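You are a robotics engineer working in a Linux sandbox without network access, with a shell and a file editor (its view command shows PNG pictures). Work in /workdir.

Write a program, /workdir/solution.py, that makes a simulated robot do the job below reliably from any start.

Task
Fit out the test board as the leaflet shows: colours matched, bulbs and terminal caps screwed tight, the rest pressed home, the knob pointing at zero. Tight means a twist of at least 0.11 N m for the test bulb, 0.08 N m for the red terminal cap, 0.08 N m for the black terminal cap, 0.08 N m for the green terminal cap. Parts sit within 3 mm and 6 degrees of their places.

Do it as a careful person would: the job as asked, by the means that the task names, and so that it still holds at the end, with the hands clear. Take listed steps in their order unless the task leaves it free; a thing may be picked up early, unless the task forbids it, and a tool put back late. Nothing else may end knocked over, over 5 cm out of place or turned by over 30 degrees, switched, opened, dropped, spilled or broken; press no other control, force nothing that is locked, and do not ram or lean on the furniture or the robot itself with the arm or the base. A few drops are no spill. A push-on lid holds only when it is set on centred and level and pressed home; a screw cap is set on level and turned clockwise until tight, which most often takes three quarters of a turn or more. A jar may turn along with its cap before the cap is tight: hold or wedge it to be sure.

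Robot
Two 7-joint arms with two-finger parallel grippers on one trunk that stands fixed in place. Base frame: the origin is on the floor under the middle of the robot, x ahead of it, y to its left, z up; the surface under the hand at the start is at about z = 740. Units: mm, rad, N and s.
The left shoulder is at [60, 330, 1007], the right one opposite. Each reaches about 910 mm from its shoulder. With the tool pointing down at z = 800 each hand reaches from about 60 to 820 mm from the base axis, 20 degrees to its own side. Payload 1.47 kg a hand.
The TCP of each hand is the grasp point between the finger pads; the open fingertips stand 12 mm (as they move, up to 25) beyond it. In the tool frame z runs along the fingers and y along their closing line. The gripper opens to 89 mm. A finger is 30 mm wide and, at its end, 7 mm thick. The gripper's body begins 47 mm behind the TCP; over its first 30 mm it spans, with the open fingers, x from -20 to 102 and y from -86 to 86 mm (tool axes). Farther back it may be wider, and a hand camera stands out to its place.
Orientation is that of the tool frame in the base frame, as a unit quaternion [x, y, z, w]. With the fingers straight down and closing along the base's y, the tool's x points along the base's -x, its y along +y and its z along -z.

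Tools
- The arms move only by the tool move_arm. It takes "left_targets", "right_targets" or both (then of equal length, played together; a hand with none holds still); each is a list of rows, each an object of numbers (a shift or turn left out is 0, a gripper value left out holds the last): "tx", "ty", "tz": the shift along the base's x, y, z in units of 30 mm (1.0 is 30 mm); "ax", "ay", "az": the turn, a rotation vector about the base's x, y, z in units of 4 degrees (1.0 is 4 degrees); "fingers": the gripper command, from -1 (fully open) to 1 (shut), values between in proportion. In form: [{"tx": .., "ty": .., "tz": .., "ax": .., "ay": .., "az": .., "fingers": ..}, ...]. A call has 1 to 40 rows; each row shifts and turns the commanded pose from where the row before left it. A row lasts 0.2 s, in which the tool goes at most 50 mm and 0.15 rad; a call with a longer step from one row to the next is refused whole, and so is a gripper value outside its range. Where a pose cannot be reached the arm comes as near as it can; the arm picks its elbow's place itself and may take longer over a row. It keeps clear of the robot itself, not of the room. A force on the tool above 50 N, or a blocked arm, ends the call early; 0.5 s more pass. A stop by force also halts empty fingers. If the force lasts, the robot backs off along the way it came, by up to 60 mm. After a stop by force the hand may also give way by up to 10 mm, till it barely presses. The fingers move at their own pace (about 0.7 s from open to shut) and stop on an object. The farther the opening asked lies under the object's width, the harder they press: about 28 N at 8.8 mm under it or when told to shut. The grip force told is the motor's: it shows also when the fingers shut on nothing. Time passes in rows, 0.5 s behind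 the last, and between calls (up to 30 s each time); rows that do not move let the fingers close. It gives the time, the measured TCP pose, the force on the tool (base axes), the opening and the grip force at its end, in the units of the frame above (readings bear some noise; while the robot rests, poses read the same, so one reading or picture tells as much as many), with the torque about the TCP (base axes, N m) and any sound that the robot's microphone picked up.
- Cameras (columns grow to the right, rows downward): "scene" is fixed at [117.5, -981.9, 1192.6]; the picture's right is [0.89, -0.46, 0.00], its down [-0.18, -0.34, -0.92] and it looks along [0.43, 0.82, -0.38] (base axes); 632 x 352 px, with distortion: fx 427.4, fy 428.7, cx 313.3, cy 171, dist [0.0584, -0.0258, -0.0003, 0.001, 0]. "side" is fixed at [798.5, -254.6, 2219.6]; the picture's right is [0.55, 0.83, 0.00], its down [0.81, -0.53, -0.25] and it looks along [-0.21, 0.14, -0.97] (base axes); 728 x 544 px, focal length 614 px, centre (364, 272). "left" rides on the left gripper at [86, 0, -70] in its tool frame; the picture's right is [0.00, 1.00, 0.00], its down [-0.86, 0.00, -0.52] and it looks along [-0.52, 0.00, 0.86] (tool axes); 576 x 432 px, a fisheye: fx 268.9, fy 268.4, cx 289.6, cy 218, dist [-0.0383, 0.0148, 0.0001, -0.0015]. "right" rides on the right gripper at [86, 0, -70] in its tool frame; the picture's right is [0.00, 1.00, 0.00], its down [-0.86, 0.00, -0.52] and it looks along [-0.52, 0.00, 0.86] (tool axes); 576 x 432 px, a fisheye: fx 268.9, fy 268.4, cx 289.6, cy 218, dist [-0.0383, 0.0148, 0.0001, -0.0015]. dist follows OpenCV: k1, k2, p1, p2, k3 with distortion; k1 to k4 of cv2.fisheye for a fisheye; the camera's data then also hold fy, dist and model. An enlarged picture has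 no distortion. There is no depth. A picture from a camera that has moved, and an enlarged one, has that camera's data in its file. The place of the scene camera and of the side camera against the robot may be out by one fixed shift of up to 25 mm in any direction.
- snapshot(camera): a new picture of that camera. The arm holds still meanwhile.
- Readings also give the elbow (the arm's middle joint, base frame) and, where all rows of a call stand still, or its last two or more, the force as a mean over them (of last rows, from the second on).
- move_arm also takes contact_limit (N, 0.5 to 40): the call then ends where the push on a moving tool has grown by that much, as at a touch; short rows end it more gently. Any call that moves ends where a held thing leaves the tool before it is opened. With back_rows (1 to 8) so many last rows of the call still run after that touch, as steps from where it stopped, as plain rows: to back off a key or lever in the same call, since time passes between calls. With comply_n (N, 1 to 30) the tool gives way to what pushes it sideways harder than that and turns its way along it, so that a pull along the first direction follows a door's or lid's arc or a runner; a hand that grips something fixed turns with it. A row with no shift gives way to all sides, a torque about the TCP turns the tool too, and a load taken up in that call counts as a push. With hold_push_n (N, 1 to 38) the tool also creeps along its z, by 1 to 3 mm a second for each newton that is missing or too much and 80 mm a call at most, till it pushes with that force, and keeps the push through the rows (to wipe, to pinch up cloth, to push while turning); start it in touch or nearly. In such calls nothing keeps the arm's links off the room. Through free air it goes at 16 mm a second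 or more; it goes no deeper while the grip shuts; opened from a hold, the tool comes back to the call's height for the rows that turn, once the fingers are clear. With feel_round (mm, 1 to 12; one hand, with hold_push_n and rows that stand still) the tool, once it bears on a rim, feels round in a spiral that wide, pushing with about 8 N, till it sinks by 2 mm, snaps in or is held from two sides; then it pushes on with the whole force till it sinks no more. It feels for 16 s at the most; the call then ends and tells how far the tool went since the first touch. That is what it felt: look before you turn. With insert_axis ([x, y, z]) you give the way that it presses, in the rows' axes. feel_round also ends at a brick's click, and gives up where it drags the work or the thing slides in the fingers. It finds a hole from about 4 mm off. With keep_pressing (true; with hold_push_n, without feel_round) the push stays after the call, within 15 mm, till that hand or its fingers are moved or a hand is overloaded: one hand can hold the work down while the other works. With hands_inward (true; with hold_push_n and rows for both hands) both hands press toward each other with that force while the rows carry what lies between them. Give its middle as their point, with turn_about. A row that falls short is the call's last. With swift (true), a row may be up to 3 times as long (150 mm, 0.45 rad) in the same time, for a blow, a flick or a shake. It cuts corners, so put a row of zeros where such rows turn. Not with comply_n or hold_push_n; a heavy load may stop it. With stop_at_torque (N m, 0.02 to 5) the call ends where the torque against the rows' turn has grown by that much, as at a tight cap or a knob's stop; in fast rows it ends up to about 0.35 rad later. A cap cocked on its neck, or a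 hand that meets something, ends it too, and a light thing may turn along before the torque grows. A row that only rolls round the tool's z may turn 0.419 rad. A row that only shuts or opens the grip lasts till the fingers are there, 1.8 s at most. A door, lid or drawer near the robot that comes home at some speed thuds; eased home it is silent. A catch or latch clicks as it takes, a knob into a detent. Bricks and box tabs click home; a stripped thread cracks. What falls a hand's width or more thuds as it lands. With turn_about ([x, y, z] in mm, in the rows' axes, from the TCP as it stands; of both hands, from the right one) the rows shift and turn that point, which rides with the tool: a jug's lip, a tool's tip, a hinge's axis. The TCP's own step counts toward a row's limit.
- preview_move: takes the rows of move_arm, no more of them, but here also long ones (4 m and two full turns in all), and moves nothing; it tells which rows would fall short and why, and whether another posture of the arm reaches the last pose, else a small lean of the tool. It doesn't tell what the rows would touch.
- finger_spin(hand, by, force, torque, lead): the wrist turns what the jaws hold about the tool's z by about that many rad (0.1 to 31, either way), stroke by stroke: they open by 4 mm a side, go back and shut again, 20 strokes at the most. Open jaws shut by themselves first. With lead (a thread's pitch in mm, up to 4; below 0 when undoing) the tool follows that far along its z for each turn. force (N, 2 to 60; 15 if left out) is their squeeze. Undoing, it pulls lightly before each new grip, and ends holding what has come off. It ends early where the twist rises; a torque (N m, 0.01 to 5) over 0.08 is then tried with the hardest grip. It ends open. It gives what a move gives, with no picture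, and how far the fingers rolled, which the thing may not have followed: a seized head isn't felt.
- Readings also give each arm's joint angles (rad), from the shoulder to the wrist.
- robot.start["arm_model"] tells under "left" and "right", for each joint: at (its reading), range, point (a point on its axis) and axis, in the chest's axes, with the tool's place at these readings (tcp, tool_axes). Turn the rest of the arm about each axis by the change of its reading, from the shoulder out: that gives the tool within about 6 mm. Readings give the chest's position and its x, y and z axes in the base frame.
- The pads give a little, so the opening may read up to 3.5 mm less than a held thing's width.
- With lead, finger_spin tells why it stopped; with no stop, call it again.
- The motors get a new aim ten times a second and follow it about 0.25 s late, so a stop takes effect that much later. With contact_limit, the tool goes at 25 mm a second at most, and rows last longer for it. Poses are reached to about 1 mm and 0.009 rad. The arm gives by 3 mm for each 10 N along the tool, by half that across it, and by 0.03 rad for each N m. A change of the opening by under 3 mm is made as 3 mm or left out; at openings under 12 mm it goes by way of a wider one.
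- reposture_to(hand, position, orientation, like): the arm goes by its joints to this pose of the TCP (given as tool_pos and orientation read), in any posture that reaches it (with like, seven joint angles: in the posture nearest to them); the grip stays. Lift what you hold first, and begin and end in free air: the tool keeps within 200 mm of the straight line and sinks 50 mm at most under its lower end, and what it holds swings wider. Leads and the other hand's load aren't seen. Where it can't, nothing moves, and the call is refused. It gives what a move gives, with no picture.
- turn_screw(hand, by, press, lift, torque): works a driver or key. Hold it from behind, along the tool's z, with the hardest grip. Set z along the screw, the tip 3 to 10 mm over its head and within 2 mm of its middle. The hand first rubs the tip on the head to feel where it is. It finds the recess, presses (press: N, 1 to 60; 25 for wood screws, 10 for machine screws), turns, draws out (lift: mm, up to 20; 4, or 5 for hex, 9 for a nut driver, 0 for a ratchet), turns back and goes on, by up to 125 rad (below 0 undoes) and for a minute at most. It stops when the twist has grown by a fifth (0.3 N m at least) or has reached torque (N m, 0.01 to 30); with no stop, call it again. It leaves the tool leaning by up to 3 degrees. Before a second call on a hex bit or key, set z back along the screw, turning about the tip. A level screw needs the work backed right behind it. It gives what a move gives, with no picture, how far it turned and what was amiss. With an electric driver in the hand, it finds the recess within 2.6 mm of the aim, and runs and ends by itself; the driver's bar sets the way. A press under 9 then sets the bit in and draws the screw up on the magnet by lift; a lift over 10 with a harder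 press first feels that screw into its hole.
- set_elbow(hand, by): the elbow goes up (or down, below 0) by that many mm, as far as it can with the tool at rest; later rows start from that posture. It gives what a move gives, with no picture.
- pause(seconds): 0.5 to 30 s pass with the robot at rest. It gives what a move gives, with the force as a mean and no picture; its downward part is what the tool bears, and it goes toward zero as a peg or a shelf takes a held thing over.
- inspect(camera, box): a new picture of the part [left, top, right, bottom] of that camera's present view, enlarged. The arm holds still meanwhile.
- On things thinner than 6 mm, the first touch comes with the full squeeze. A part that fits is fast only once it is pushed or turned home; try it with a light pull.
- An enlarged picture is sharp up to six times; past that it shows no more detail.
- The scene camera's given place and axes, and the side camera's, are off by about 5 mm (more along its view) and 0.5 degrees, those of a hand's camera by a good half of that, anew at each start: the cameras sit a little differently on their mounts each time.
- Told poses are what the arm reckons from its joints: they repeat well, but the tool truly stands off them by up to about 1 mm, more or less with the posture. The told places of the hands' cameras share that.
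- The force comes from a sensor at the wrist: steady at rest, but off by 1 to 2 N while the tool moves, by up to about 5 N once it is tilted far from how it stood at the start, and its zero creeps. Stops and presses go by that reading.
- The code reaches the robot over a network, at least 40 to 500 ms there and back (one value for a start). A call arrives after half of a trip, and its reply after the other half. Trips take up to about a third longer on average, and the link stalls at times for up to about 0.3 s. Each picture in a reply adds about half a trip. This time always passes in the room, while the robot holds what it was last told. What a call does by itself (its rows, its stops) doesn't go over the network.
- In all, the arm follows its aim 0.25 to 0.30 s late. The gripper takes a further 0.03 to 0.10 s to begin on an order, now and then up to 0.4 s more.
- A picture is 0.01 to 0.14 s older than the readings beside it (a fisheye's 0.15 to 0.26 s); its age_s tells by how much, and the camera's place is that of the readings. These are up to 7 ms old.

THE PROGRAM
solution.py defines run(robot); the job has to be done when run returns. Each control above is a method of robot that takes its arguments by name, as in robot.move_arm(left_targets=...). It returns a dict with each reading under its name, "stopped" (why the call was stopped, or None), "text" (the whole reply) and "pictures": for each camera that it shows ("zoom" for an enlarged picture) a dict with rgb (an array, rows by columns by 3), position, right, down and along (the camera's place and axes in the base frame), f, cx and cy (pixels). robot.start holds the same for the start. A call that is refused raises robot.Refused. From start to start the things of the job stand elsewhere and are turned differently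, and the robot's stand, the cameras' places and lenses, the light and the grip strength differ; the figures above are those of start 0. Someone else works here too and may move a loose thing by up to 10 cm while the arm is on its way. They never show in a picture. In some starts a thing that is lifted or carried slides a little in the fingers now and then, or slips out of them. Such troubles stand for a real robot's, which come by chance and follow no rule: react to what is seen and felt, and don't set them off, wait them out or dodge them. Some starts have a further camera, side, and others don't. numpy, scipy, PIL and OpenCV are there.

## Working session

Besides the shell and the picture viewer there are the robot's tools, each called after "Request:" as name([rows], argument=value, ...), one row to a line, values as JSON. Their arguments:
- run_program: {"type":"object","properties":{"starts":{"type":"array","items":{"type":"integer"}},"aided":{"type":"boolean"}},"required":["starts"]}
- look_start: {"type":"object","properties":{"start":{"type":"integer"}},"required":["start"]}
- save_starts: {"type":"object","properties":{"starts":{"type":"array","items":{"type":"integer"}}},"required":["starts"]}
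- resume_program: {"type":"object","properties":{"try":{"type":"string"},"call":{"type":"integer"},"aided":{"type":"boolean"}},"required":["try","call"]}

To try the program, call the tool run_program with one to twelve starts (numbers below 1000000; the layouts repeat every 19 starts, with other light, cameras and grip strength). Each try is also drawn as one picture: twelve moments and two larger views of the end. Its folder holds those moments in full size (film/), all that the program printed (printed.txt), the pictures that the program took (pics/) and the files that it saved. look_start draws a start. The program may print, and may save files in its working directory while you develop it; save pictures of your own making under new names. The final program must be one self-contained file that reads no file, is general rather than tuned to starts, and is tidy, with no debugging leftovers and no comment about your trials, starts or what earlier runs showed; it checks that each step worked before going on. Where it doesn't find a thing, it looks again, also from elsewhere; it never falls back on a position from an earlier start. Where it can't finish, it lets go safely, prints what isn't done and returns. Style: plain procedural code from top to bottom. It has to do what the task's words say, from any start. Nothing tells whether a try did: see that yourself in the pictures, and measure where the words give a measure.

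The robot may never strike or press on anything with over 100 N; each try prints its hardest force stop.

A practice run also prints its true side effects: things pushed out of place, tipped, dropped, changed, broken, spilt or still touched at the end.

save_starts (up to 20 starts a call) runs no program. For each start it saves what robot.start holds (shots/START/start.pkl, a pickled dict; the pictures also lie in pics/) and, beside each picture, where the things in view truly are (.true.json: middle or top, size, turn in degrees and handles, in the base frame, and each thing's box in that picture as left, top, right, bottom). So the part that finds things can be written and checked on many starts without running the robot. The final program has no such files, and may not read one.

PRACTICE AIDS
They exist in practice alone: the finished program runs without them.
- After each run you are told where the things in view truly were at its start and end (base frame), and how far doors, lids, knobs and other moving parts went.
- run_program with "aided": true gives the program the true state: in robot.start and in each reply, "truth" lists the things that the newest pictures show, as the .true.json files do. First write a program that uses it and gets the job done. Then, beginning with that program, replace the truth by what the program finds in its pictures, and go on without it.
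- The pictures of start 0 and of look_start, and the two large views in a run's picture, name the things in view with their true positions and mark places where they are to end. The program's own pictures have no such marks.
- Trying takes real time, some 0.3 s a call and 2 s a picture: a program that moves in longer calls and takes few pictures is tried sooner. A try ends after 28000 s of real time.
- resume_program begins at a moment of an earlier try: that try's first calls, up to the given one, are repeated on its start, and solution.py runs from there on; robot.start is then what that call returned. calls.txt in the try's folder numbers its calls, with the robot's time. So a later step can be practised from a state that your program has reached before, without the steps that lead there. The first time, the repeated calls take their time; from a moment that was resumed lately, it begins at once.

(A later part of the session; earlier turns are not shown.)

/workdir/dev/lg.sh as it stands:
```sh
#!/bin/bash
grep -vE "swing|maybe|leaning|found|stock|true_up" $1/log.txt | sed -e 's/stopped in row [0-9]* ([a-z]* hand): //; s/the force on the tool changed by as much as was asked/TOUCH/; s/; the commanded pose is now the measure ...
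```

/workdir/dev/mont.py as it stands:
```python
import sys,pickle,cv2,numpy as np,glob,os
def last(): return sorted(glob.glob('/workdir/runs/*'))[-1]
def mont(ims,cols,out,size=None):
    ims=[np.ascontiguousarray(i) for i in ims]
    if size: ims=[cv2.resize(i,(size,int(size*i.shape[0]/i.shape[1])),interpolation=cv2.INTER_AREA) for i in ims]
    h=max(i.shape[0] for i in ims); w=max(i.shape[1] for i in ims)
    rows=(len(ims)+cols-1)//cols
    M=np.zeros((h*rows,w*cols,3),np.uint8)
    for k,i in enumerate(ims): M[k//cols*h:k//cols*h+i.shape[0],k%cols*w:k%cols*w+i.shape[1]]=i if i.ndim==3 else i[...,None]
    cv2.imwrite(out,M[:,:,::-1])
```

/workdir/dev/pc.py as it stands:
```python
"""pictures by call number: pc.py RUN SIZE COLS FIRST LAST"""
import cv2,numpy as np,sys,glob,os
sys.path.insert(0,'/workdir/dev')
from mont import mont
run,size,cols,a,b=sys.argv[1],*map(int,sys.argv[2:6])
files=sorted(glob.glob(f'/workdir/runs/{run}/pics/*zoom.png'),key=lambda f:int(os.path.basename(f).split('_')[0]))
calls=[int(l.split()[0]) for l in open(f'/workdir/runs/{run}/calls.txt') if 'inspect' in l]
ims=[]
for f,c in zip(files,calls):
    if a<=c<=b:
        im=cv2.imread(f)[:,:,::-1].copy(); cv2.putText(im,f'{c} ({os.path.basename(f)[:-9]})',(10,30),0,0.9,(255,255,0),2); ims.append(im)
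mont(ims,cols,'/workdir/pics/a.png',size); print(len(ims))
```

Request:
run_program(starts=[371,372,373,374,376,377,378,379,380,381,382,385])

```text
start 371: the program ran to its end; ended at 2036 s after 888 calls; force stops 0; side effects: none; picture: runs/056_start371/film.png
truly, at the start (base frame, mm): test bulb middle [510.0, 325.0, 782.0], turned -90.0 degrees; test bulb middle [591.0, 153.0, 759.0], turned 43.0 degrees; fuse carrier middle [572.0, -285.0, 752.0], turned -84.0 degrees; fuse carrier middle [602.0, -135.0, 752.0], turned 12.0 degrees; black capacitor middle [373.0, 154.0, 752.0], turned -27.0 degrees; shorting link middle [413.0, 407.0, 746.0], turned -75.0 degrees; yellow capacitor middle [675.0, 285.0, 753.0], turned -142.0 degrees; shorting link middle [240.0, 315.0, 746.0], turned -78.0 degrees; blue capacitor middle [596.0, 261.0, 755.0], turned -93.0 degrees; shorting link middle [263.0, 35.0, 746.0], turned 40.0 degrees; red capacitor middle [232.0, 418.0, 756.0], turned -84.0 degrees; shorting link middle [501.0, 178.0, 746.0], turned 38.0 degrees; regulator knob middle [351.0, -394.0, 749.0], turned 79.0 degrees; orange lens middle [245.0, -166.0, 748.0], turned -135.0 degrees; green lens middle [613.0, -365.0, 748.0], turned 129.0 degrees; red terminal cap middle [278.0, -370.0, 749.0], turned -97.0 degrees
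truly, at the end (base frame, mm): test bulb middle [499.0, 85.0, 816.0], turned -113.0 degrees; test bulb middle [499.0, 5.0, 816.0], turned 46.0 degrees; fuse carrier middle [497.0, -145.0, 796.0], turned -90.0 degrees; fuse carrier middle [496.0, -200.0, 796.0], turned -90.0 degrees; black capacitor middle [431.0, 93.0, 805.0], turned -90.0 degrees; shorting link middle [366.0, 37.0, 793.0], turned 90.0 degrees; yellow capacitor middle [431.0, 37.0, 807.0], turned 90.0 degrees; shorting link middle [367.0, -19.0, 793.0], turned -90.0 degrees; blue capacitor middle [431.0, -19.0, 808.0], turned 90.0 degrees; shorting link middle [347.0, 93.0, 793.0], turned 90.0 degrees; red capacitor middle [431.0, -75.0, 810.0], turned 90.0 degrees; shorting link middle [348.0, -75.0, 793.0], turned 89.0 degrees; regulator knob middle [417.0, -149.0, 786.0], turned -90.0 degrees; orange lens middle [437.0, -211.0, 783.0], turned -165.0 degrees; green lens middle [399.0, -211.0, 783.0], turned 152.0 degrees; red terminal cap middle [351.0, -127.0, 791.0], turned -83.0 degrees
Setback: the blue capacitor could not be picked up
Setback: the right hand was stopped on its way
Setback: the red capacitor slipped out of the fingers
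The board is fitted out.
cpu 152

start 372: the program ran to its end; ended at 2907 s after 1505 calls; force stops 0; side effects: none; picture: runs/056_start372/film.png
truly, at the start (base frame, mm): test bulb middle [684.0, 473.0, 759.0], turned -114.0 degrees; test bulb middle [633.0, 231.0, 758.0], turned -149.0 degrees; fuse carrier middle [760.0, -61.0, 752.0], turned 63.0 degrees; fuse carrier middle [471.0, -407.0, 752.0], turned 51.0 degrees; black capacitor middle [756.0, 337.0, 752.0], turned -100.0 degrees; shorting link middle [426.0, 205.0, 746.0], turned 15.0 degrees; yellow capacitor middle [503.0, 452.0, 753.0], turned -53.0 degrees; shorting link middle [367.0, 408.0, 746.0], turned -130.0 degrees; blue capacitor middle [418.0, 509.0, 755.0], turned 32.0 degrees; shorting link middle [762.0, 139.0, 746.0], turned 5.0 degrees; red capacitor middle [568.0, 480.0, 756.0], turned -89.0 degrees; shorting link middle [415.0, 418.0, 746.0], turned 43.0 degrees; regulator knob middle [574.0, -328.0, 749.0], turned -78.0 degrees; orange lens middle [672.0, -454.0, 748.0], turned -162.0 degrees; green lens middle [765.0, -129.0, 748.0], turned 153.0 degrees; red terminal cap middle [491.0, -271.0, 749.0], turned -47.0 degrees
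truly, at the end (base frame, mm): test bulb middle [649.0, 135.0, 816.0], turned -135.0 degrees; test bulb middle [649.0, 55.0, 816.0], turned 48.0 degrees; fuse carrier middle [647.0, -150.0, 796.0], turned 90.0 degrees; fuse carrier middle [647.0, -95.0, 796.0], turned -90.0 degrees; black capacitor middle [581.0, 143.0, 805.0], turned 90.0 degrees; shorting link middle [497.0, 143.0, 793.0], turned -90.0 degrees; yellow capacitor middle [581.0, 87.0, 807.0], turned 90.0 degrees; shorting link middle [516.0, 31.0, 793.0], turned -91.0 degrees; blue capacitor middle [579.0, 31.0, 808.0], turned -90.0 degrees; shorting link middle [516.0, 87.0, 793.0], turned 90.0 degrees; red capacitor middle [581.0, -25.0, 810.0], turned 90.0 degrees; shorting link middle [498.0, -25.0, 793.0], turned -90.0 degrees; regulator knob middle [567.0, -99.0, 786.0], turned -92.0 degrees; orange lens middle [587.0, -161.0, 783.0], turned -161.0 degrees; green lens middle [549.0, -161.0, 783.0], turned 93.0 degrees; red terminal cap middle [501.0, -77.0, 791.0], turned -14.0 degrees
Setback: the bulb could not be picked up
Setback: the bulb is not where it was
Setback: the bulb could not be picked up
Setback: the bulb could not be picked up
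Setback: the bulb could not be picked up
Setback: the bulb could not be picked up
Setback: the bulb had to be dragged free
Setback: the blue capacitor could not be picked up
Setback: the link could not be picked up
Setback: the link could not be picked up
Setback: the link could not be picked up
Setback: the link could not be picked up
Setback: the left hand was stopped on its way
Setback: the link slipped out of the fingers
Setback: the link had to be dragged free
Setback: the link had to be dragged free
Setback: the link had to be dragged free
Setback: the link had to be left to find its own rest
Setback: the link could not be picked up
Setback: the link could not be picked up
Setback: the link could not be picked up
Setback: the link could not be picked up
Setback: the link could not be picked up
Setback: the link could not be picked up
Setback: the link had to be dragged free
Setback: the right hand was stopped on its way
Setback: the green terminal cap slipped out of the fingers
Setback: the green terminal cap had to be left to find its own rest
The board is fitted out.
cpu 294

start 373: the program ran to its end; ended at 1923 s after 908 calls; force stops 0; side effects: none; picture: runs/056_start373/film.png
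truly, at the start (base frame, mm): test bulb middle [518.0, 280.0, 759.0], turned 161.0 degrees; test bulb middle [720.0, 225.0, 758.0], turned -85.0 degrees; fuse carrier middle [491.0, -435.0, 752.0], turned 1.0 degrees; fuse carrier middle [619.0, -417.0, 752.0], turned -160.0 degrees; black capacitor middle [373.0, 420.0, 752.0], turned -5.0 degrees; shorting link middle [871.0, 305.0, 746.0], turned 128.0 degrees; yellow capacitor middle [392.0, 36.0, 753.0], turned -67.0 degrees; shorting link middle [610.0, 254.0, 746.0], turned -168.0 degrees; blue capacitor middle [594.0, 555.0, 755.0], turned -41.0 degrees; shorting link middle [787.0, 398.0, 746.0], turned -72.0 degrees; red capacitor middle [416.0, 232.0, 756.0], turned 156.0 degrees; shorting link middle [808.0, 283.0, 746.0], turned 148.0 degrees; regulator knob middle [482.0, -336.0, 749.0], turned -43.0 degrees; orange lens middle [538.0, -225.0, 748.0], turned 0.0 degrees; green lens middle [600.0, -186.0, 748.0], turned -174.0 degrees; red terminal cap middle [411.0, -48.0, 749.0], turned -29.0 degrees
truly, at the end (base frame, mm): test bulb middle [649.0, 105.0, 816.0], turned -40.0 degrees; test bulb middle [649.0, 185.0, 816.0], turned 16.0 degrees; fuse carrier middle [646.0, -100.0, 797.0], turned -90.0 degrees; fuse carrier middle [646.0, -45.0, 797.0], turned -90.0 degrees; black capacitor middle [581.0, 193.0, 805.0], turned -90.0 degrees; shorting link middle [497.0, 25.0, 793.0], turned -90.0 degrees; yellow capacitor middle [581.0, 137.0, 807.0], turned -90.0 degrees; shorting link middle [497.0, 193.0, 793.0], turned -90.0 degrees; blue capacitor middle [581.0, 81.0, 808.0], turned 90.0 degrees; shorting link middle [516.0, 81.0, 793.0], turned -90.0 degrees; red capacitor middle [581.0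, 26.0, 810.0], turned -90.0 degrees; shorting link middle [516.0, 137.0, 793.0], turned -90.0 degrees; regulator knob middle [567.0, -49.0, 786.0], turned -91.0 degrees; orange lens middle [587.0, -111.0, 783.0], turned 32.0 degrees; green lens middle [549.0, -111.0, 783.0], turned -85.0 degrees; red terminal cap middle [501.0, -27.0, 791.0], turned -37.0 degrees
Setback: the link had to be dragged free
The board is fitted out.
cpu 108

start 374: the program ran to its end; ended at 1679 s after 817 calls; force stops 0; side effects: none; picture: runs/056_start374/film.png
truly, at the start (base frame, mm): test bulb middle [660.0, 275.0, 782.0], turned -90.0 degrees; test bulb middle [802.0, 245.0, 759.0], turned 83.0 degrees; fuse carrier middle [405.0, -596.0, 752.0], turned 59.0 degrees; fuse carrier middle [425.0, -203.0, 752.0], turned -14.0 degrees; black capacitor middle [361.0, 222.0, 752.0], turned 80.0 degrees; shorting link middle [507.0, 127.0, 746.0], turned 36.0 degrees; yellow capacitor middle [494.0, 417.0, 753.0], turned 152.0 degrees; shorting link middle [435.0, 129.0, 746.0], turned 167.0 degrees; blue capacitor middle [435.0, 8.0, 755.0], turned 92.0 degrees; shorting link middle [400.0, 76.0, 746.0], turned 90.0 degrees; red capacitor middle [574.0, 406.0, 756.0], turned -83.0 degrees; shorting link middle [401.0, -72.0, 746.0], turned -40.0 degrees; regulator knob middle [490.0, -411.0, 749.0], turned 82.0 degrees; orange lens middle [615.0, -529.0, 748.0], turned -165.0 degrees; green lens middle [444.0, -432.0, 748.0], turned -100.0 degrees; red terminal cap middle [518.0, -322.0, 749.0], turned 144.0 degrees
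truly, at the end (base frame, mm): test bulb middle [649.0, 35.0, 816.0], turned -112.0 degrees; test bulb middle [649.0, -45.0, 816.0], turned 35.0 degrees; fuse carrier middle [647.0, -250.0, 796.0], turned 90.0 degrees; fuse carrier middle [646.0, -195.0, 796.0], turned 90.0 degrees; black capacitor middle [581.0, 43.0, 805.0], turned -90.0 degrees; shorting link middle [498.0, -125.0, 793.0], turned -89.0 degrees; yellow capacitor middle [581.0, -13.0, 807.0], turned 90.0 degrees; shorting link middle [517.0, -69.0, 793.0], turned -89.0 degrees; blue capacitor middle [581.0, -69.0, 808.0], turned 90.0 degrees; shorting link middle [517.0, -13.0, 793.0], turned -90.0 degrees; red capacitor middle [581.0, -125.0, 810.0], turned 90.0 degrees; shorting link middle [497.0, 43.0, 793.0], turned 90.0 degrees; regulator knob middle [567.0, -199.0, 786.0], turned -90.0 degrees; orange lens middle [587.0, -261.0, 783.0], turned -106.0 degrees; green lens middle [549.0, -261.0, 783.0], turned -70.0 degrees; red terminal cap middle [501.0, -177.0, 791.0], turned 123.0 degrees
The board is fitted out.
cpu 93

start 376: the program ran to its end; ended at 2294 s after 931 calls; force stops 0; side effects: none; picture: runs/056_start376/film.png
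truly, at the start (base frame, mm): test bulb middle [888.0, 260.0, 759.0], turned 64.0 degrees; test bulb middle [746.0, 212.0, 759.0], turned -111.0 degrees; fuse carrier middle [550.0, -445.0, 752.0], turned -166.0 degrees; fuse carrier middle [572.0, -231.0, 754.0], turned -45.0 degrees; black capacitor middle [544.0, 441.0, 752.0], turned 20.0 degrees; shorting link middle [412.0, 170.0, 746.0], turned 16.0 degrees; yellow capacitor middle [780.0, 430.0, 753.0], turned -76.0 degrees; shorting link middle [701.0, 462.0, 746.0], turned -74.0 degrees; blue capacitor middle [628.0, 482.0, 755.0], turned 158.0 degrees; shorting link middle [367.0, 385.0, 746.0], turned -44.0 degrees; red capacitor middle [401.0, 86.0, 756.0], turned -15.0 degrees; shorting link middle [444.0, 486.0, 746.0], turned 23.0 degrees; regulator knob middle [547.0, -375.0, 749.0], turned -98.0 degrees; orange lens middle [477.0, -393.0, 748.0], turned -162.0 degrees; green lens middle [730.0, -27.0, 748.0], turned 92.0 degrees; red terminal cap middle [390.0, -114.0, 749.0], turned 124.0 degrees
truly, at the end (base frame, mm): test bulb middle [649.0, 55.0, 816.0], turned 56.0 degrees; test bulb middle [649.0, 135.0, 816.0], turned 12.0 degrees; fuse carrier middle [646.0, -95.0, 796.0], turned 90.0 degrees; fuse carrier middle [646.0, -150.0, 796.0], turned 90.0 degrees; black capacitor middle [581.0, 144.0, 805.0], turned -90.0 degrees; shorting link middle [516.0, 87.0, 793.0], turned -89.0 degrees; yellow capacitor middle [581.0, 86.0, 807.0], turned 90.0 degrees; shorting link middle [516.0, 31.0, 793.0], turned 90.0 degrees; blue capacitor middle [581.0, 30.0, 808.0], turned 90.0 degrees; shorting link middle [497.0, -25.0, 793.0], turned -89.0 degrees; red capacitor middle [581.0, -25.0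, 810.0], turned -90.0 degrees; shorting link middle [498.0, 143.0, 793.0], turned 90.0 degrees; regulator knob middle [567.0, -99.0, 786.0], turned -89.0 degrees; orange lens middle [587.0, -161.0, 783.0], turned -104.0 degrees; green lens middle [549.0, -161.0, 783.0], turned -178.0 degrees; red terminal cap middle [501.0, -77.0, 791.0], turned 127.0 degrees
Setback: the blue capacitor did not go in
Setback: the link is not held as it should be
Setback: the link had to be left to find its own rest
The board is fitted out.
cpu 143

start 377: the program ran to its end; ended at 1711 s after 812 calls; force stops 0; side effects: none; picture: runs/056_start377/film.png
truly, at the start (base frame, mm): test bulb middle [751.0, 330.0, 759.0], turned 10.0 degrees; test bulb middle [624.0, 114.0, 758.0], turned -104.0 degrees; fuse carrier middle [646.0, -94.0, 752.0], turned 78.0 degrees; fuse carrier middle [707.0, -308.0, 752.0], turned -143.0 degrees; black capacitor middle [459.0, 492.0, 752.0], turned 143.0 degrees; shorting link middle [643.0, 289.0, 746.0], turned 166.0 degrees; yellow capacitor middle [299.0, 158.0, 753.0], turned 32.0 degrees; shorting link middle [291.0, 306.0, 746.0], turned 45.0 degrees; blue capacitor middle [560.0, 454.0, 755.0], turned 19.0 degrees; shorting link middle [321.0, 456.0, 746.0], turned -16.0 degrees; red capacitor middle [589.0, 207.0, 756.0], turned -44.0 degrees; shorting link middle [312.0, -56.0, 746.0], turned -119.0 degrees; regulator knob middle [362.0, -332.0, 749.0], turned 149.0 degrees; orange lens middle [358.0, -388.0, 748.0], turned 98.0 degrees; green lens middle [458.0, -411.0, 748.0], turned -162.0 degrees; red terminal cap middle [303.0, -229.0, 749.0], turned -20.0 degrees
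truly, at the end (base frame, mm): test bulb middle [549.0, 135.0, 816.0], turned 16.0 degrees; test bulb middle [549.0, 55.0, 816.0], turned -14.0 degrees; fuse carrier middle [547.0, -150.0, 797.0], turned 90.0 degrees; fuse carrier middle [546.0, -95.0, 796.0], turned -90.0 degrees; black capacitor middle [481.0, 143.0, 805.0], turned 90.0 degrees; shorting link middle [416.0, 87.0, 793.0], turned 90.0 degrees; yellow capacitor middle [481.0, 88.0, 807.0], turned -90.0 degrees; shorting link middle [416.0, 31.0, 793.0], turned -90.0 degrees; blue capacitor middle [481.0, 31.0, 808.0], turned 90.0 degrees; shorting link middle [398.0, -25.0, 793.0], turned -90.0 degrees; red capacitor middle [481.0, -25.0, 810.0], turned 90.0 degrees; shorting link middle [397.0, 143.0, 793.0], turned 90.0 degrees; regulator knob middle [467.0, -99.0, 786.0], turned -90.0 degrees; orange lens middle [487.0, -161.0, 783.0], turned -50.0 degrees; green lens middle [449.0, -161.0, 783.0], turned -133.0 degrees; red terminal cap middle [401.0, -77.0, 791.0], turned -13.0 degrees
The board is fitted out.
cpu 98

start 378: the program ran to its end; ended at 2120 s after 861 calls; force stops 0; side effects: none; picture: runs/056_start378/film.png
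truly, at the start (base frame, mm): test bulb middle [789.0, 284.0, 759.0], turned 91.0 degrees; test bulb middle [617.0, 212.0, 758.0], turned -83.0 degrees; fuse carrier middle [367.0, -239.0, 752.0], turned 61.0 degrees; fuse carrier middle [560.0, -473.0, 752.0], turned -20.0 degrees; black capacitor middle [347.0, 124.0, 752.0], turned 86.0 degrees; shorting link middle [665.0, 453.0, 746.0], turned -35.0 degrees; yellow capacitor middle [706.0, 120.0, 753.0], turned 145.0 degrees; shorting link middle [510.0, 222.0, 746.0], turned 45.0 degrees; blue capacitor middle [333.0, 269.0, 755.0], turned 84.0 degrees; shorting link middle [422.0, 199.0, 746.0], turned -153.0 degrees; red capacitor middle [482.0, 505.0, 756.0], turned -71.0 degrees; shorting link middle [352.0, 199.0, 746.0], turned 131.0 degrees; regulator knob middle [442.0, -293.0, 749.0], turned -86.0 degrees; orange lens middle [709.0, -174.0, 748.0], turned -172.0 degrees; green lens middle [757.0, -331.0, 748.0], turned -115.0 degrees; red terminal cap middle [576.0, -210.0, 749.0], turned -11.0 degrees
truly, at the end (base frame, mm): test bulb middle [599.0, 135.0, 816.0], turned 18.0 degrees; test bulb middle [599.0, 55.0, 816.0], turned -35.0 degrees; fuse carrier middle [596.0, -95.0, 796.0], turned 90.0 degrees; fuse carrier middle [596.0, -150.0, 796.0], turned -90.0 degrees; black capacitor middle [531.0, 143.0, 805.0], turned -90.0 degrees; shorting link middle [466.0, 87.0, 793.0], turned 89.0 degrees; yellow capacitor middle [531.0, 87.0, 807.0], turned 90.0 degrees; shorting link middle [466.0, 31.0, 793.0], turned -90.0 degrees; blue capacitor middle [531.0, 32.0, 808.0], turned -90.0 degrees; shorting link middle [448.0, -25.0, 793.0], turned -90.0 degrees; red capacitor middle [531.0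, -25.0, 810.0], turned 90.0 degrees; shorting link middle [447.0, 143.0, 793.0], turned -90.0 degrees; regulator knob middle [517.0, -99.0, 786.0], turned -91.0 degrees; orange lens middle [537.0, -161.0, 783.0], turned 129.0 degrees; green lens middle [499.0, -161.0, 783.0], turned -85.0 degrees; red terminal cap middle [451.0, -77.0, 791.0], turned -64.0 degrees
Setback: the link had to be dragged free
Setback: the link had to be dragged free
The board is fitted out.
cpu 126

start 379: the program ran to its end; ended at 1937 s after 923 calls; force stops 0; side effects: none; picture: runs/056_start379/film.png
truly, at the start (base frame, mm): test bulb middle [710.0, 425.0, 782.0], turned -90.0 degrees; test bulb middle [710.0, 335.0, 782.0], turned -90.0 degrees; fuse carrier middle [771.0, -432.0, 752.0], turned -105.0 degrees; fuse carrier middle [519.0, -215.0, 752.0], turned -79.0 degrees; black capacitor middle [812.0, 228.0, 752.0], turned -24.0 degrees; shorting link middle [451.0, 297.0, 746.0], turned -47.0 degrees; yellow capacitor middle [477.0, 78.0, 753.0], turned 162.0 degrees; shorting link middle [809.0, 388.0, 746.0], turned -24.0 degrees; blue capacitor middle [458.0, 167.0, 755.0], turned 97.0 degrees; shorting link middle [876.0, 300.0, 746.0], turned -101.0 degrees; red capacitor middle [646.0, 270.0, 756.0], turned 78.0 degrees; shorting link middle [543.0, 257.0, 746.0], turned -155.0 degrees; regulator knob middle [604.0, -284.0, 749.0], turned -98.0 degrees; orange lens middle [817.0, -279.0, 748.0], turned -88.0 degrees; green lens middle [592.0, -184.0, 748.0], turned 124.0 degrees; red terminal cap middle [455.0, -105.0, 749.0], turned 139.0 degrees
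truly, at the end (base frame, mm): test bulb middle [699.0, 105.0, 816.0], turned -25.0 degrees; test bulb middle [699.0, 185.0, 816.0], turned -111.0 degrees; fuse carrier middle [697.0, -100.0, 796.0], turned 90.0 degrees; fuse carrier middle [696.0, -45.0, 796.0], turned 90.0 degrees; black capacitor middle [631.0, 193.0, 805.0], turned -90.0 degrees; shorting link middle [547.0, 193.0, 793.0], turned -90.0 degrees; yellow capacitor middle [631.0, 137.0, 807.0], turned -90.0 degrees; shorting link middle [566.0, 137.0, 793.0], turned -90.0 degrees; blue capacitor middle [631.0, 82.0, 808.0], turned -90.0 degrees; shorting link middle [547.0, 25.0, 793.0], turned 90.0 degrees; red capacitor middle [631.0, 25.0, 810.0], turned -90.0 degrees; shorting link middle [566.0, 81.0, 793.0], turned 90.0 degrees; regulator knob middle [617.0, -49.0, 786.0], turned -90.0 degrees; orange lens middle [637.0, -111.0, 783.0], turned -57.0 degrees; green lens middle [599.0, -111.0, 783.0], turned 123.0 degrees; red terminal cap middle [551.0, -27.0, 791.0], turned 141.0 degrees
Setback: the link had to be dragged free
Setback: the link could not be picked up
Setback: the link could not be picked up
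Setback: the link had to be dragged free
The board is fitted out.
cpu 163

start 380: the program ran to its end; ended at 1730 s after 836 calls; force stops 0; side effects: none; picture: runs/056_start380/film.png
truly, at the start (base frame, mm): test bulb middle [682.0, 314.0, 759.0], turned 134.0 degrees; test bulb middle [727.0, 92.0, 759.0], turned 22.0 degrees; fuse carrier middle [353.0, -230.0, 752.0], turned 28.0 degrees; fuse carrier middle [809.0, -402.0, 752.0], turned -63.0 degrees; black capacitor middle [352.0, 219.0, 752.0], turned 66.0 degrees; shorting link middle [377.0, -90.0, 746.0], turned 131.0 degrees; yellow capacitor middle [750.0, 236.0, 753.0], turned -98.0 degrees; shorting link middle [383.0, 406.0, 746.0], turned 158.0 degrees; blue capacitor middle [312.0, 41.0, 755.0], turned 123.0 degrees; shorting link middle [584.0, 431.0, 746.0], turned 65.0 degrees; red capacitor middle [533.0, 172.0, 756.0], turned 55.0 degrees; shorting link middle [512.0, 399.0, 746.0], turned 169.0 degrees; regulator knob middle [403.0, -356.0, 749.0], turned -16.0 degrees; orange lens middle [678.0, -295.0, 748.0], turned -98.0 degrees; green lens middle [505.0, -600.0, 748.0], turned -159.0 degrees; red terminal cap middle [533.0, -312.0, 749.0], turned 167.0 degrees
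truly, at the end (base frame, mm): test bulb middle [599.0, 85.0, 816.0], turned 59.0 degrees; test bulb middle [599.0, 5.0, 816.0], turned 11.0 degrees; fuse carrier middle [597.0, -145.0, 796.0], turned -90.0 degrees; fuse carrier middle [597.0, -200.0, 796.0], turned 90.0 degrees; black capacitor middle [531.0, 93.0, 805.0], turned -90.0 degrees; shorting link middle [466.0, 37.0, 793.0], turned -90.0 degrees; yellow capacitor middle [531.0, 37.0, 807.0], turned 90.0 degrees; shorting link middle [448.0, -75.0, 793.0], turned 90.0 degrees; blue capacitor middle [531.0, -19.0, 808.0], turned -90.0 degrees; shorting link middle [447.0, 93.0, 793.0], turned 90.0 degrees; red capacitor middle [531.0, -75.0, 810.0], turned -90.0 degrees; shorting link middle [467.0, -19.0, 793.0], turned 90.0 degrees; regulator knob middle [517.0, -149.0, 786.0], turned -90.0 degrees; orange lens middle [537.0, -211.0, 783.0], turned -68.0 degrees; green lens middle [499.0, -211.0, 783.0], turned 169.0 degrees; red terminal cap middle [451.0, -127.0, 791.0], turned -164.0 degrees
The board is fitted out.
cpu 102

start 381: the program ran to its end; ended at 1860 s after 901 calls; force stops 0; side effects: none; picture: runs/056_start381/film.png
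truly, at the start (base frame, mm): test bulb middle [853.0, 258.0, 759.0], turned 64.0 degrees; test bulb middle [779.0, 150.0, 759.0], turned -40.0 degrees; fuse carrier middle [553.0, -390.0, 752.0], turned 111.0 degrees; fuse carrier middle [467.0, -291.0, 752.0], turned -52.0 degrees; black capacitor middle [699.0, 126.0, 752.0], turned -105.0 degrees; shorting link middle [447.0, 69.0, 746.0], turned -75.0 degrees; yellow capacitor middle [601.0, 135.0, 753.0], turned 96.0 degrees; shorting link middle [778.0, 391.0, 746.0], turned 28.0 degrees; blue capacitor middle [813.0, 38.0, 755.0], turned 149.0 degrees; shorting link middle [564.0, 402.0, 746.0], turned -123.0 degrees; red capacitor middle [441.0, 185.0, 756.0], turned -59.0 degrees; shorting link middle [543.0, 107.0, 746.0], turned -98.0 degrees; regulator knob middle [512.0, -465.0, 749.0], turned -40.0 degrees; orange lens middle [597.0, -490.0, 748.0], turned -23.0 degrees; green lens middle [622.0, -579.0, 748.0], turned 117.0 degrees; red terminal cap middle [586.0, -308.0, 749.0], turned -104.0 degrees
truly, at the end (base frame, mm): test bulb middle [699.0, 35.0, 816.0], turned -56.0 degrees; test bulb middle [699.0, -45.0, 816.0], turned 98.0 degrees; fuse carrier middle [697.0, -195.0, 796.0], turned 90.0 degrees; fuse carrier middle [697.0, -250.0, 796.0], turned 90.0 degrees; black capacitor middle [631.0, 43.0, 805.0], turned 90.0 degrees; shorting link middle [547.0, 43.0, 793.0], turned 90.0 degrees; yellow capacitor middle [631.0, -13.0, 807.0], turned 90.0 degrees; shorting link middle [548.0, -125.0, 793.0], turned 90.0 degrees; blue capacitor middle [631.0, -68.0, 808.0], turned 90.0 degrees; shorting link middle [567.0, -13.0, 793.0], turned 89.0 degrees; red capacitor middle [631.0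, -124.0, 810.0], turned 90.0 degrees; shorting link middle [567.0, -69.0, 793.0], turned 90.0 degrees; regulator knob middle [617.0, -199.0, 786.0], turned -90.0 degrees; orange lens middle [637.0, -261.0, 783.0], turned 9.0 degrees; green lens middle [599.0, -261.0, 783.0], turned 149.0 degrees; red terminal cap middle [551.0, -177.0, 791.0], turned -157.0 degrees
The board is fitted out.
cpu 113

start 382: the program ran to its end; ended at 2006 s after 923 calls; force stops 0; side effects: none; picture: runs/056_start382/film.png
truly, at the start (base frame, mm): test bulb middle [674.0, 182.0, 759.0], turned 100.0 degrees; test bulb middle [634.0, 134.0, 759.0], turned 165.0 degrees; fuse carrier middle [639.0, -200.0, 752.0], turned -176.0 degrees; fuse carrier middle [678.0, -336.0, 752.0], turned 30.0 degrees; black capacitor middle [338.0, 50.0, 752.0], turned -125.0 degrees; shorting link middle [295.0, 349.0, 746.0], turned 68.0 degrees; yellow capacitor middle [532.0, 101.0, 753.0], turned 68.0 degrees; shorting link middle [670.0, 354.0, 746.0], turned -30.0 degrees; blue capacitor middle [323.0, -29.0, 755.0], turned -160.0 degrees; shorting link middle [293.0, -239.0, 746.0], turned -26.0 degrees; red capacitor middle [664.0, 40.0, 756.0], turned 143.0 degrees; shorting link middle [646.0, -42.0, 746.0], turned -165.0 degrees; regulator knob middle [380.0, -356.0, 749.0], turned -111.0 degrees; orange lens middle [737.0, -464.0, 748.0], turned 165.0 degrees; green lens middle [400.0, -501.0, 748.0], turned 86.0 degrees; red terminal cap middle [431.0, -308.0, 749.0], turned 144.0 degrees
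truly, at the end (base frame, mm): test bulb middle [549.0, -45.0, 816.0], turned -35.0 degrees; test bulb middle [549.0, 35.0, 816.0], turned 16.0 degrees; fuse carrier middle [547.0, -195.0, 797.0], turned -90.0 degrees; fuse carrier middle [547.0, -250.0, 796.0], turned 90.0 degrees; black capacitor middle [481.0, 44.0, 805.0], turned -90.0 degrees; shorting link middle [398.0, -125.0, 793.0], turned -91.0 degrees; yellow capacitor middle [481.0, -12.0, 807.0], turned -90.0 degrees; shorting link middle [397.0, 43.0, 793.0], turned 90.0 degrees; blue capacitor middle [481.0, -68.0, 808.0], turned -90.0 degrees; shorting link middle [417.0, -13.0, 793.0], turned 90.0 degrees; red capacitor middle [481.0, -124.0, 810.0], turned 90.0 degrees; shorting link middle [417.0, -69.0, 793.0], turned 90.0 degrees; regulator knob middle [467.0, -199.0, 786.0], turned -90.0 degrees; orange lens middle [487.0, -261.0, 783.0], turned -130.0 degrees; green lens middle [449.0, -261.0, 783.0], turned 116.0 degrees; red terminal cap middle [401.0, -177.0, 791.0], turned 59.0 degrees
Setback: the blue capacitor did not go in
Setback: the link could not be picked up
Setback: the red terminal cap could not be picked up
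Setback: the left hand was stopped on its way
Setback: the green terminal cap slipped out of the fingers
Setback: the green terminal cap has to be taken otherwise
The board is fitted out.
cpu 145

start 385: the program ran to its end; ended at 1869 s after 857 calls; force stops 1, the hardest at 50 N; side effects: none; picture: runs/056_start385/film.png
truly, at the start (base frame, mm): test bulb middle [701.0, 327.0, 759.0], turned 106.0 degrees; test bulb middle [612.0, 217.0, 759.0], turned 49.0 degrees; fuse carrier middle [585.0, -514.0, 752.0], turned 58.0 degrees; fuse carrier middle [344.0, -332.0, 752.0], turned 151.0 degrees; black capacitor middle [740.0, 197.0, 752.0], turned -163.0 degrees; shorting link middle [360.0, 101.0, 746.0], turned 61.0 degrees; yellow capacitor middle [683.0, 418.0, 753.0], turned -89.0 degrees; shorting link middle [416.0, 216.0, 746.0], turned -34.0 degrees; blue capacitor middle [363.0, 13.0, 755.0], turned 95.0 degrees; shorting link middle [392.0, 478.0, 746.0], turned -146.0 degrees; red capacitor middle [526.0, 497.0, 756.0], turned 111.0 degrees; shorting link middle [342.0, 388.0, 746.0], turned 121.0 degrees; regulator knob middle [484.0, -317.0, 749.0], turned 73.0 degrees; orange lens middle [360.0, -89.0, 748.0], turned -173.0 degrees; green lens middle [573.0, -239.0, 748.0], turned -157.0 degrees; red terminal cap middle [347.0, -252.0, 749.0], turned 175.0 degrees
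truly, at the end (base frame, mm): test bulb middle [599.0, 135.0, 816.0], turned -20.0 degrees; test bulb middle [599.0, 55.0, 816.0], turned 56.0 degrees; fuse carrier middle [597.0, -150.0, 796.0], turned -90.0 degrees; fuse carrier middle [597.0, -95.0, 796.0], turned 90.0 degrees; black capacitor middle [531.0, 143.0, 805.0], turned 90.0 degrees; shorting link middle [447.0, 143.0, 793.0], turned -89.0 degrees; yellow capacitor middle [531.0, 87.0, 807.0], turned 90.0 degrees; shorting link middle [466.0, 31.0, 793.0], turned -89.0 degrees; blue capacitor middle [531.0, 31.0, 808.0], turned 90.0 degrees; shorting link middle [466.0, 87.0, 793.0], turned 91.0 degrees; red capacitor middle [531.0, -25.0, 810.0], turned 90.0 degrees; shorting link middle [448.0, -25.0, 793.0], turned -89.0 degrees; regulator knob middle [517.0, -99.0, 786.0], turned -90.0 degrees; orange lens middle [537.0, -161.0, 783.0], turned -142.0 degrees; green lens middle [499.0, -161.0, 783.0], turned 171.0 degrees; red terminal cap middle [451.0, -77.0, 791.0], turned 178.0 degrees
Setback: the bulb is not where it was
Setback: the bulb has to be taken otherwise
The board is fitted out.
cpu 97
```

```bash
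cd /workdir; cp -r dev/src dev/src_056; bash dev/lg.sh runs/056_start372 | grep -vE "pins|bore|examine|sink|eased" | grep -B4 "could not be picked" | cut -c1-150 | head -60; cat /tmp/s1.txt | cut -c1-220 | awk '{ if ($0 ~ /\{|BAD/) print; n++ } END {print n}'
```

```text
[178 312] seated fuse 0.83 [-0.35 0.37 0.34] [0.55 0.16 0.49]
[178 312] PICK bulb left carry [635.07 231.16 759.12] cost 19.62 z [-0.02 0. -1. ] w 45.27 63.27
[181 316] hover bulb fit 1.05 1.29 moved [-1.26 -1.36 -0.45] [-0.08 -0.79 3.79]
[183 322] left {cl5} [648.4 227.2 779.4] F [-0.1, -0.2, 0.2] w 56.70 TOUCH
[185 324] SETBACK the bulb could not be picked up 
--
[226 396] right {cl4} [395.8 90. 776.5] F [0.1, 0.2, 1.2] w 44.10 TOUCH
[228 399] PICK bulb right side [406. 108. 759.17] cost 10.11 z [-0.1 -0.17 -0.98] w 26.00 44.00
[231 403] hover bulb fit 1.10 0.79 moved [ 7.49 -1.54 -0.38] [ 0.4 -0.03 7.48]
[233 407] right {cl5} [428. 139.5 786.6] F [-0.6, -0.3, 1.4] w 39.30 TOUCH
[235 410] SETBACK the bulb could not be picked up 
--
[299 598] seated bulb 1.03 [-0.02 0.07 0.74] [-0.24 -0.06 0. ]
[299 598] PICK bulb left carry [634.39 230.6 759.16] cost 24.43 z [ 0.19 -0.03 -0.98] w 45.27 63.27
[303 605] hover bulb fit 1.16 1.23 moved [-0.53 0.34 -0.4 ] [-0.08 -0.35 0.81]
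[304 610] left {cl5} [637.6 230.2 780.3] F [-0.2, -0.5, 0.7] w 63.20 TOUCH
[306 612] SETBACK the bulb could not be picked up 
[313 620] PICK bulb left carry [634.59 230.61 759.12] cost 25.62 z [ 0.19 -0.03 -0.98] w 45.27 57.27
[316 626] hover bulb fit 1.21 1.27 moved [-0.45 0.18 -0.29] [-0. -0.27 0.37]
[317 631] left {cl5} [644.1 229.8 781.7] F [-1.6, -0.7, 1.2] w 56.70 TOUCH
[319 634] SETBACK the bulb could not be picked up 
[326 641] PICK bulb left carry [634.42 230.92 758.95] cost 26.33 z [-0.06 -0.2 -0.98] w 45.20 63.20
[329 648] hover bulb fit 1.16 1.30 moved [-0.41 -0.45 -0.28] [-0.05 -0.44 1.21]
[330 651] left {cl5} [650. 232.8 784.8] F [-1.5, -0.7, 1.3] w 62.80 TOUCH
[332 654] SETBACK the bulb could not be picked up 
--
[541 1058] seated yellow capacitor 1.13 [-0.39 0.88 1.29] [ 0.2 -0.17 -0.21]
[541 1058] PICK blue capacitor left side [419.09 510.4 754.46] cost 12.89 z [ 0. 0. -1.] w 30.00 48.00
[543 1063] hover blue capacitor fit 1.15 1.42 moved [-0.35 -0.83 0.31] [-1.75 -1.49 0.05]
[544 1068] left {cl5} [409. 504.5 771. ] F [-0.9, -0.2, 0.1] w 46.40 
[547 1072] SETBACK the blue capacitor could not be picked up 
--
[648 1240] seated red capacitor 0.96 [0.2 0.38 0.56] [-0.28 0.09 0.13]
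[648 1240] PICK link left side [415.78 418.33 745.38] cost 10.70 z [ 0. -0. -1.] w 29.00 47.00
[651 1245] hover link fit 1.21 1.46 moved [-0.61 -0.64 0.01] [ 0.18 -0.05 -0.14]
[652 1248] left {cl5} [422.9 424.1 781. ] F [-1.0, -0.3, 0.3] w 47.70 TOUCH
[654 1251] SETBACK the link could not be picked up 
--
[706 1332] seated link 1.69 [-0.14 -0.04 -0.74] [ 0.04 -0.12 -0. ]
[706 1332] PICK link left side [415.71 418.24 745.3 ] cost 10.69 z [ 0. -0. -1.] w 29.00 47.00
[709 1337] hover link fit 1.16 1.47 moved [-0.43 -0.4 -0.08] [ 0.31 -0.22 -0.27]
[710 1340] left {cl5} [423.4 425.1 781.1] F [-1.2, -0.1, 1.8] w 47.20 TOUCH
[712 1343] SETBACK the link could not be picked up 
[719 1350] PICK link left carry [416.16 417.85 745.39] cost 25.41 z [-0. -0. -1.] w 29.00 47.00
[722 1356] hover link fit 1.13 1.49 moved [-0.95 -0.16 -0.14] [ 0.19 -0.17 -0.16]
[723 1359] left {cl5} [414.9 416.7 781.1] F [-1.7, -0.9, 3.0] w 46.80 TOUCH
[725 1362] SETBACK the link could not be picked up 
[732 1369] PICK link left carry [415.75 418.27 745.27] cost 27.30 z [ 0. -0. -1.] w 29.00 47.00
[735 1376] hover link fit 1.16 1.56 moved [-0.44 -0.62 -0.01] [-0. -0.01 0. ]
[736 1380] left {cl5} [414.4 416.9 781.2] F [-0.1, -0.6, 0.1] w 46.80 TOUCH
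[738 1382] SETBACK the link could not be picked up 
--
[994 1851] seated link 1.62 [-0.06 -0.01 -0.56] [ 0.03 -0.05 -0.02]
[994 1851] PICK link left side [415.81 418.21 745.31] cost 10.70 z [ 0. -0. -1.] w 29.00 47.00
[997 1855] hover link fit 1.07 1.48 moved [-1.53 -0.64 0.01] [ 0.03 -0.02 -0.15]
[998 1858] left {cl5} [422. 425.4 780.7] F [-1.9, -0.6, 2.3] w 47.20 TOUCH
[1000 1861] SETBACK the link could not be picked up 
[1007 1869] PICK link left carry [415.75 417.99 745.33] cost 25.43 z [-0. 0. -1.] w 29.00 47.00
[1010 1875] hover link fit 1.17 1.49 moved [-0.65 -0.44 -0.05] [ 0.21 -0.24 -0.05]
[1011 1878] left {cl5} [414.1 415.9 780.9] F [-1.3, -0.4, 0.8] w 47.20 TOUCH
s20 [625.0, -54.0] calls 376 time 956 cpu 27  {'link had to be dragged free': 1}
s22 [575.0, -55.0] calls 386 time 969 cpu 65  {'orange lens had to be dragged free': 1}
s25 [525.0, -106.0] calls 414 time 1056 cpu 58  {'link had to be dragged free': 1}
s29 [625.0, -105.0] calls 375 time 948 cpu 61  {'green lens had to be dragged free': 1}
s32 [625.0, -105.0] calls 434 time 1100 cpu 44  {'fuse had to be dragged free': 1, 'red capacitor had to be dragged free': 1, 'e is no clear way for the left hand': 1}
s37 [425.0, 45.0] calls 381 time 976 cpu 33  {'link had to be dragged free': 1, 'right hand did not get there': 1}
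s43 [525.0, 45.0] calls 388 time 997 cpu 23  {'green lens had to be dragged free': 1}
s48 [425.0, -55.0] calls 368 time 939 cpu 31  {'green terminal cap had to be dragged free': 1}
s50 [575.0, 45.0] calls 385 time 986 cpu 20  {'link had to be dragged free': 1}
s58 [525.0, -54.0] calls 412 time 1064 cpu 162  {'green lens had to be dragged free': 1}
s66 [625.0, 95.0] calls 413 time 1058 cpu 41  {'link had to be left to find its own rest': 1, 'orange lens had to be dragged free': 1}
s67 [575.0, -5.0] calls 372 time 957 cpu 30  {'link had to be dragged free': 1}
s72 [625.0, 95.0] calls 432 time 1127 cpu 27  {'fuse had to be dragged free': 1}
s80 [625.0, 45.0] calls 382 time 985 cpu 31  {'link had to be dragged free': 1}
s82 [575.0, 94.0] calls 388 time 992 cpu 28  {'link had to be dragged free': 1}
s83 [575.0, -55.0] calls 381 time 985 cpu 27  {'link had to be dragged free': 1}
s84 [575.0, 45.0] calls 460 time 1185 cpu 102  {'link had to be dragged free': 3, 'orange lens had to be dragged free': 1, 'e is no clear way for the left hand': 2}
s86 [625.0, 45.0] calls 381 time 976 cpu 98  {'green lens had to be dragged free': 1}
s87 [575.0, -5.0] calls 394 time 1013 cpu 24  {'fuse had to be dragged free': 1}
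s89 [625.0, -5.0] calls 409 time 1047 cpu 31  {'link had to be dragged free': 1}
80
```

```bash
cd /workdir && grep -h "^\[[0-9 ]*\] table" runs/056_start372/log.txt | sed 's/array//g'; for f in runs/05[56]*/log.txt runs/04[89]*/log.txt; do grep -h "^\[[0-9 ]*\] table" $f | sed -n 2p | sed "s/.*racks//; s/array//g; s#^#${f:5:12} #" | tr -s ' '; done; python3 dev/pc.py 056_start372 400 3 181 192
```

```text
[50 64] table 346.00 1048.00 -610.00 594.00 leaflet [ 811.3  -266.    831.37  152.  ] racks [([472., 330.,  96., 160.]), ([ 656., -337.,   76.,  122.]), ([579.49, 330.84,  85.19, 165.2 ])]
[71 101] table 346.00 1046.00 -608.00 594.00 leaflet [ 810.95 -264.    830.64  152.  ] racks [([472., 329.,  96., 158.]), ([ 656., -335.,   76.,  122.]), ([578.13, 329.93,  92.41, 170.23])]
[401 752] table 346.00 1012.00 -606.00 594.00 leaflet [ 809.66 -266.    830.16  152.  ] racks [([580.87, 330.  ,  83.5 , 163.06]), ([ 656., -335.,   76.,  122.]), ([499.72, 329.95,  50.58, 164.84]), ([670., 290.,  72.,  80.])]
[841 1540] table 346.00 1043.69 -606.00 594.00 leaflet [ 809.58 -266.    829.9   152.  ] racks [([577., 329.,  86., 162.]), ([472.99, 330.46,  99.68, 163.7 ]), ([ 657., -336.,   78.,  120.])]
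[929 1735] table 346.00 1046.00 -606.00 596.00 leaflet [ 813.39 -266.    827.45  126.  ] racks [([ 656., -335.,   76.,  122.]), ([580.92, 330.  ,  84.88, 166.15]), ([498.81, 327.96,  45.23, 159.34])]
[1198 2158] table 346.00 998.00 -606.00 594.00 leaflet [ 811.05 -266.    830.83  152.  ] racks [([566., 330., 280., 160.]), ([ 656., -335.,   76.,  122.])]
055_start0/l [([515., 281., 282., 162.]), ([ 606., -384., 76., 120.])]
055_start1/l [([616., 231., 280., 162.]), ([ 705., -435., 74., 122.])]
055_start11/ [([566., 331., 280., 162.]), ([ 655., -334., 74., 120.])]
055_start12/ [([563., 381., 282., 162.]), ([ 656., -285., 76., 122.])]
055_start13/ [([565., 231., 282., 162.]), ([ 655., -434., 74., 120.])]
055_start18/ [([588., 381., 228., 162.]), ([ 707., -285., 74., 122.])]
055_start3/l [([514., 231., 280., 162.]), ([ 606., -436., 76., 120.])]
055_start4/l [([565., 431., 282., 162.]), ([ 636.68, -271.68, 100.49, 137.25])]
055_start5/l [([515., 331., 282., 162.]), ([ 605., -335., 74., 122.])]
055_start7/l [([565., 431., 282., 162.]), ([ 656., -234., 76., 120.])]
055_start8/l [([564., 381., 280., 162.]), ([ 654., -285., 76., 122.])]
055_start9/l [([616., 230., 280., 164.]), ([ 706., -435., 76., 122.])]
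056_start371 [([416., 280., 280., 160.]), ([ 506., -384., 76., 120.])]
056_start372 [([472., 329., 96., 158.]), ([ 656., -335., 76., 122.]), ([578.13, 329.93, 92.41, 170.23])]
056_start373 [([564., 380., 280., 160.]), ([ 656., -285., 76., 122.])]
056_start374 [([563., 231., 282., 162.]), ([ 655., -435., 74., 122.])]
056_start376 [([564., 330., 280., 160.]), ([ 656., -337., 76., 122.])]
056_start377 [([465., 330., 282., 160.]), ([ 555., -335., 74., 122.])]
056_start378 [([515., 331., 282., 162.]), ([ 606., -335., 76., 122.])]
056_start379 [([589., 380., 226., 164.]), ([ 706., -286., 76., 120.])]
056_start380 [([515., 281., 282., 162.]), ([ 606., -385., 76., 122.])]
056_start381 [([616., 230., 280., 164.]), ([ 706., -435., 76., 122.])]
056_start382 [([466., 230., 280., 164.]), ([ 557., -435., 74., 122.])]
056_start385 [([514., 330., 280., 160.]), ([ 605., -335., 74., 122.])]
048_start323 [([515., 280., 282., 160.]), ([ 606., -385., 76., 122.])]
048_start324 [([615., 231., 282., 162.]), ([ 705., -434., 74., 120.])]
048_start325 [([465., 230., 282., 164.]), ([ 555., -435., 74., 122.])]
048_start326 [([515., 231., 282., 162.]), ([ 605., -435., 74., 122.])]
048_start327 [([564., 431., 280., 162.]), ([ 636.54, -271.31, 101.38, 137.69])]
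048_start328 [([515., 330., 282., 160.]), ([ 605., -336., 74., 120.])]
048_start329 [([518., 280., 176., 160.]), ([374., 280., 96., 160.]), ([ 555., -385., 74., 122.])]
048_start330 [([565., 431., 282., 162.]), ([ 656., -235., 76., 122.])]
048_start332 [([615., 230., 282., 164.]), ([ 706., -435., 76., 122.])]
048_start335 [([565., 380., 282., 164.]), ([ 655., -285., 74., 122.])]
048_start340 [([515., 330., 282., 160.]), ([ 606., -335., 76., 122.])]
048_start341 [([615., 381., 282., 162.]), ([ 706., -285., 76., 122.])]
049_start333 [([415., 280., 278., 160.]), ([ 506., -385., 76., 122.])]
049_start334 [([565., 331., 282., 162.]), ([ 655., -334., 74., 120.])]
049_start336 [([565., 231., 282., 162.]), ([ 655., -435., 74., 122.])]
049_start337 [([515.93, 285.63, 287.6 , 172.96]), ([ 699.94, -333.24, 104.59, 137.76])]
049_start338 [([565., 331., 282., 162.]), ([ 656., -335., 76., 122.])]
049_start339 [([465., 331., 282., 162.]), ([ 555., -335., 74., 122.])]
049_start342 [([515., 281., 282., 162.]), ([ 605., -383., 74., 122.])]
049_start343 [([615., 231., 282., 162.]), ([ 706., -435., 76., 122.])]
049_start344 [([464., 230., 280., 164.]), ([ 555., -435., 74., 122.])]
049_start346 [([565., 431., 282., 162.]), ([ 636.43, -271.41, 97.41, 134.16])]
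049_start350 [([565., 380., 282., 164.]), ([ 657., -285., 74., 122.])]
049_start356 [([516.59, 283.59, 286.36, 169.63]), ([ 699.24, -336.06, 106. , 143.41])]
4
```

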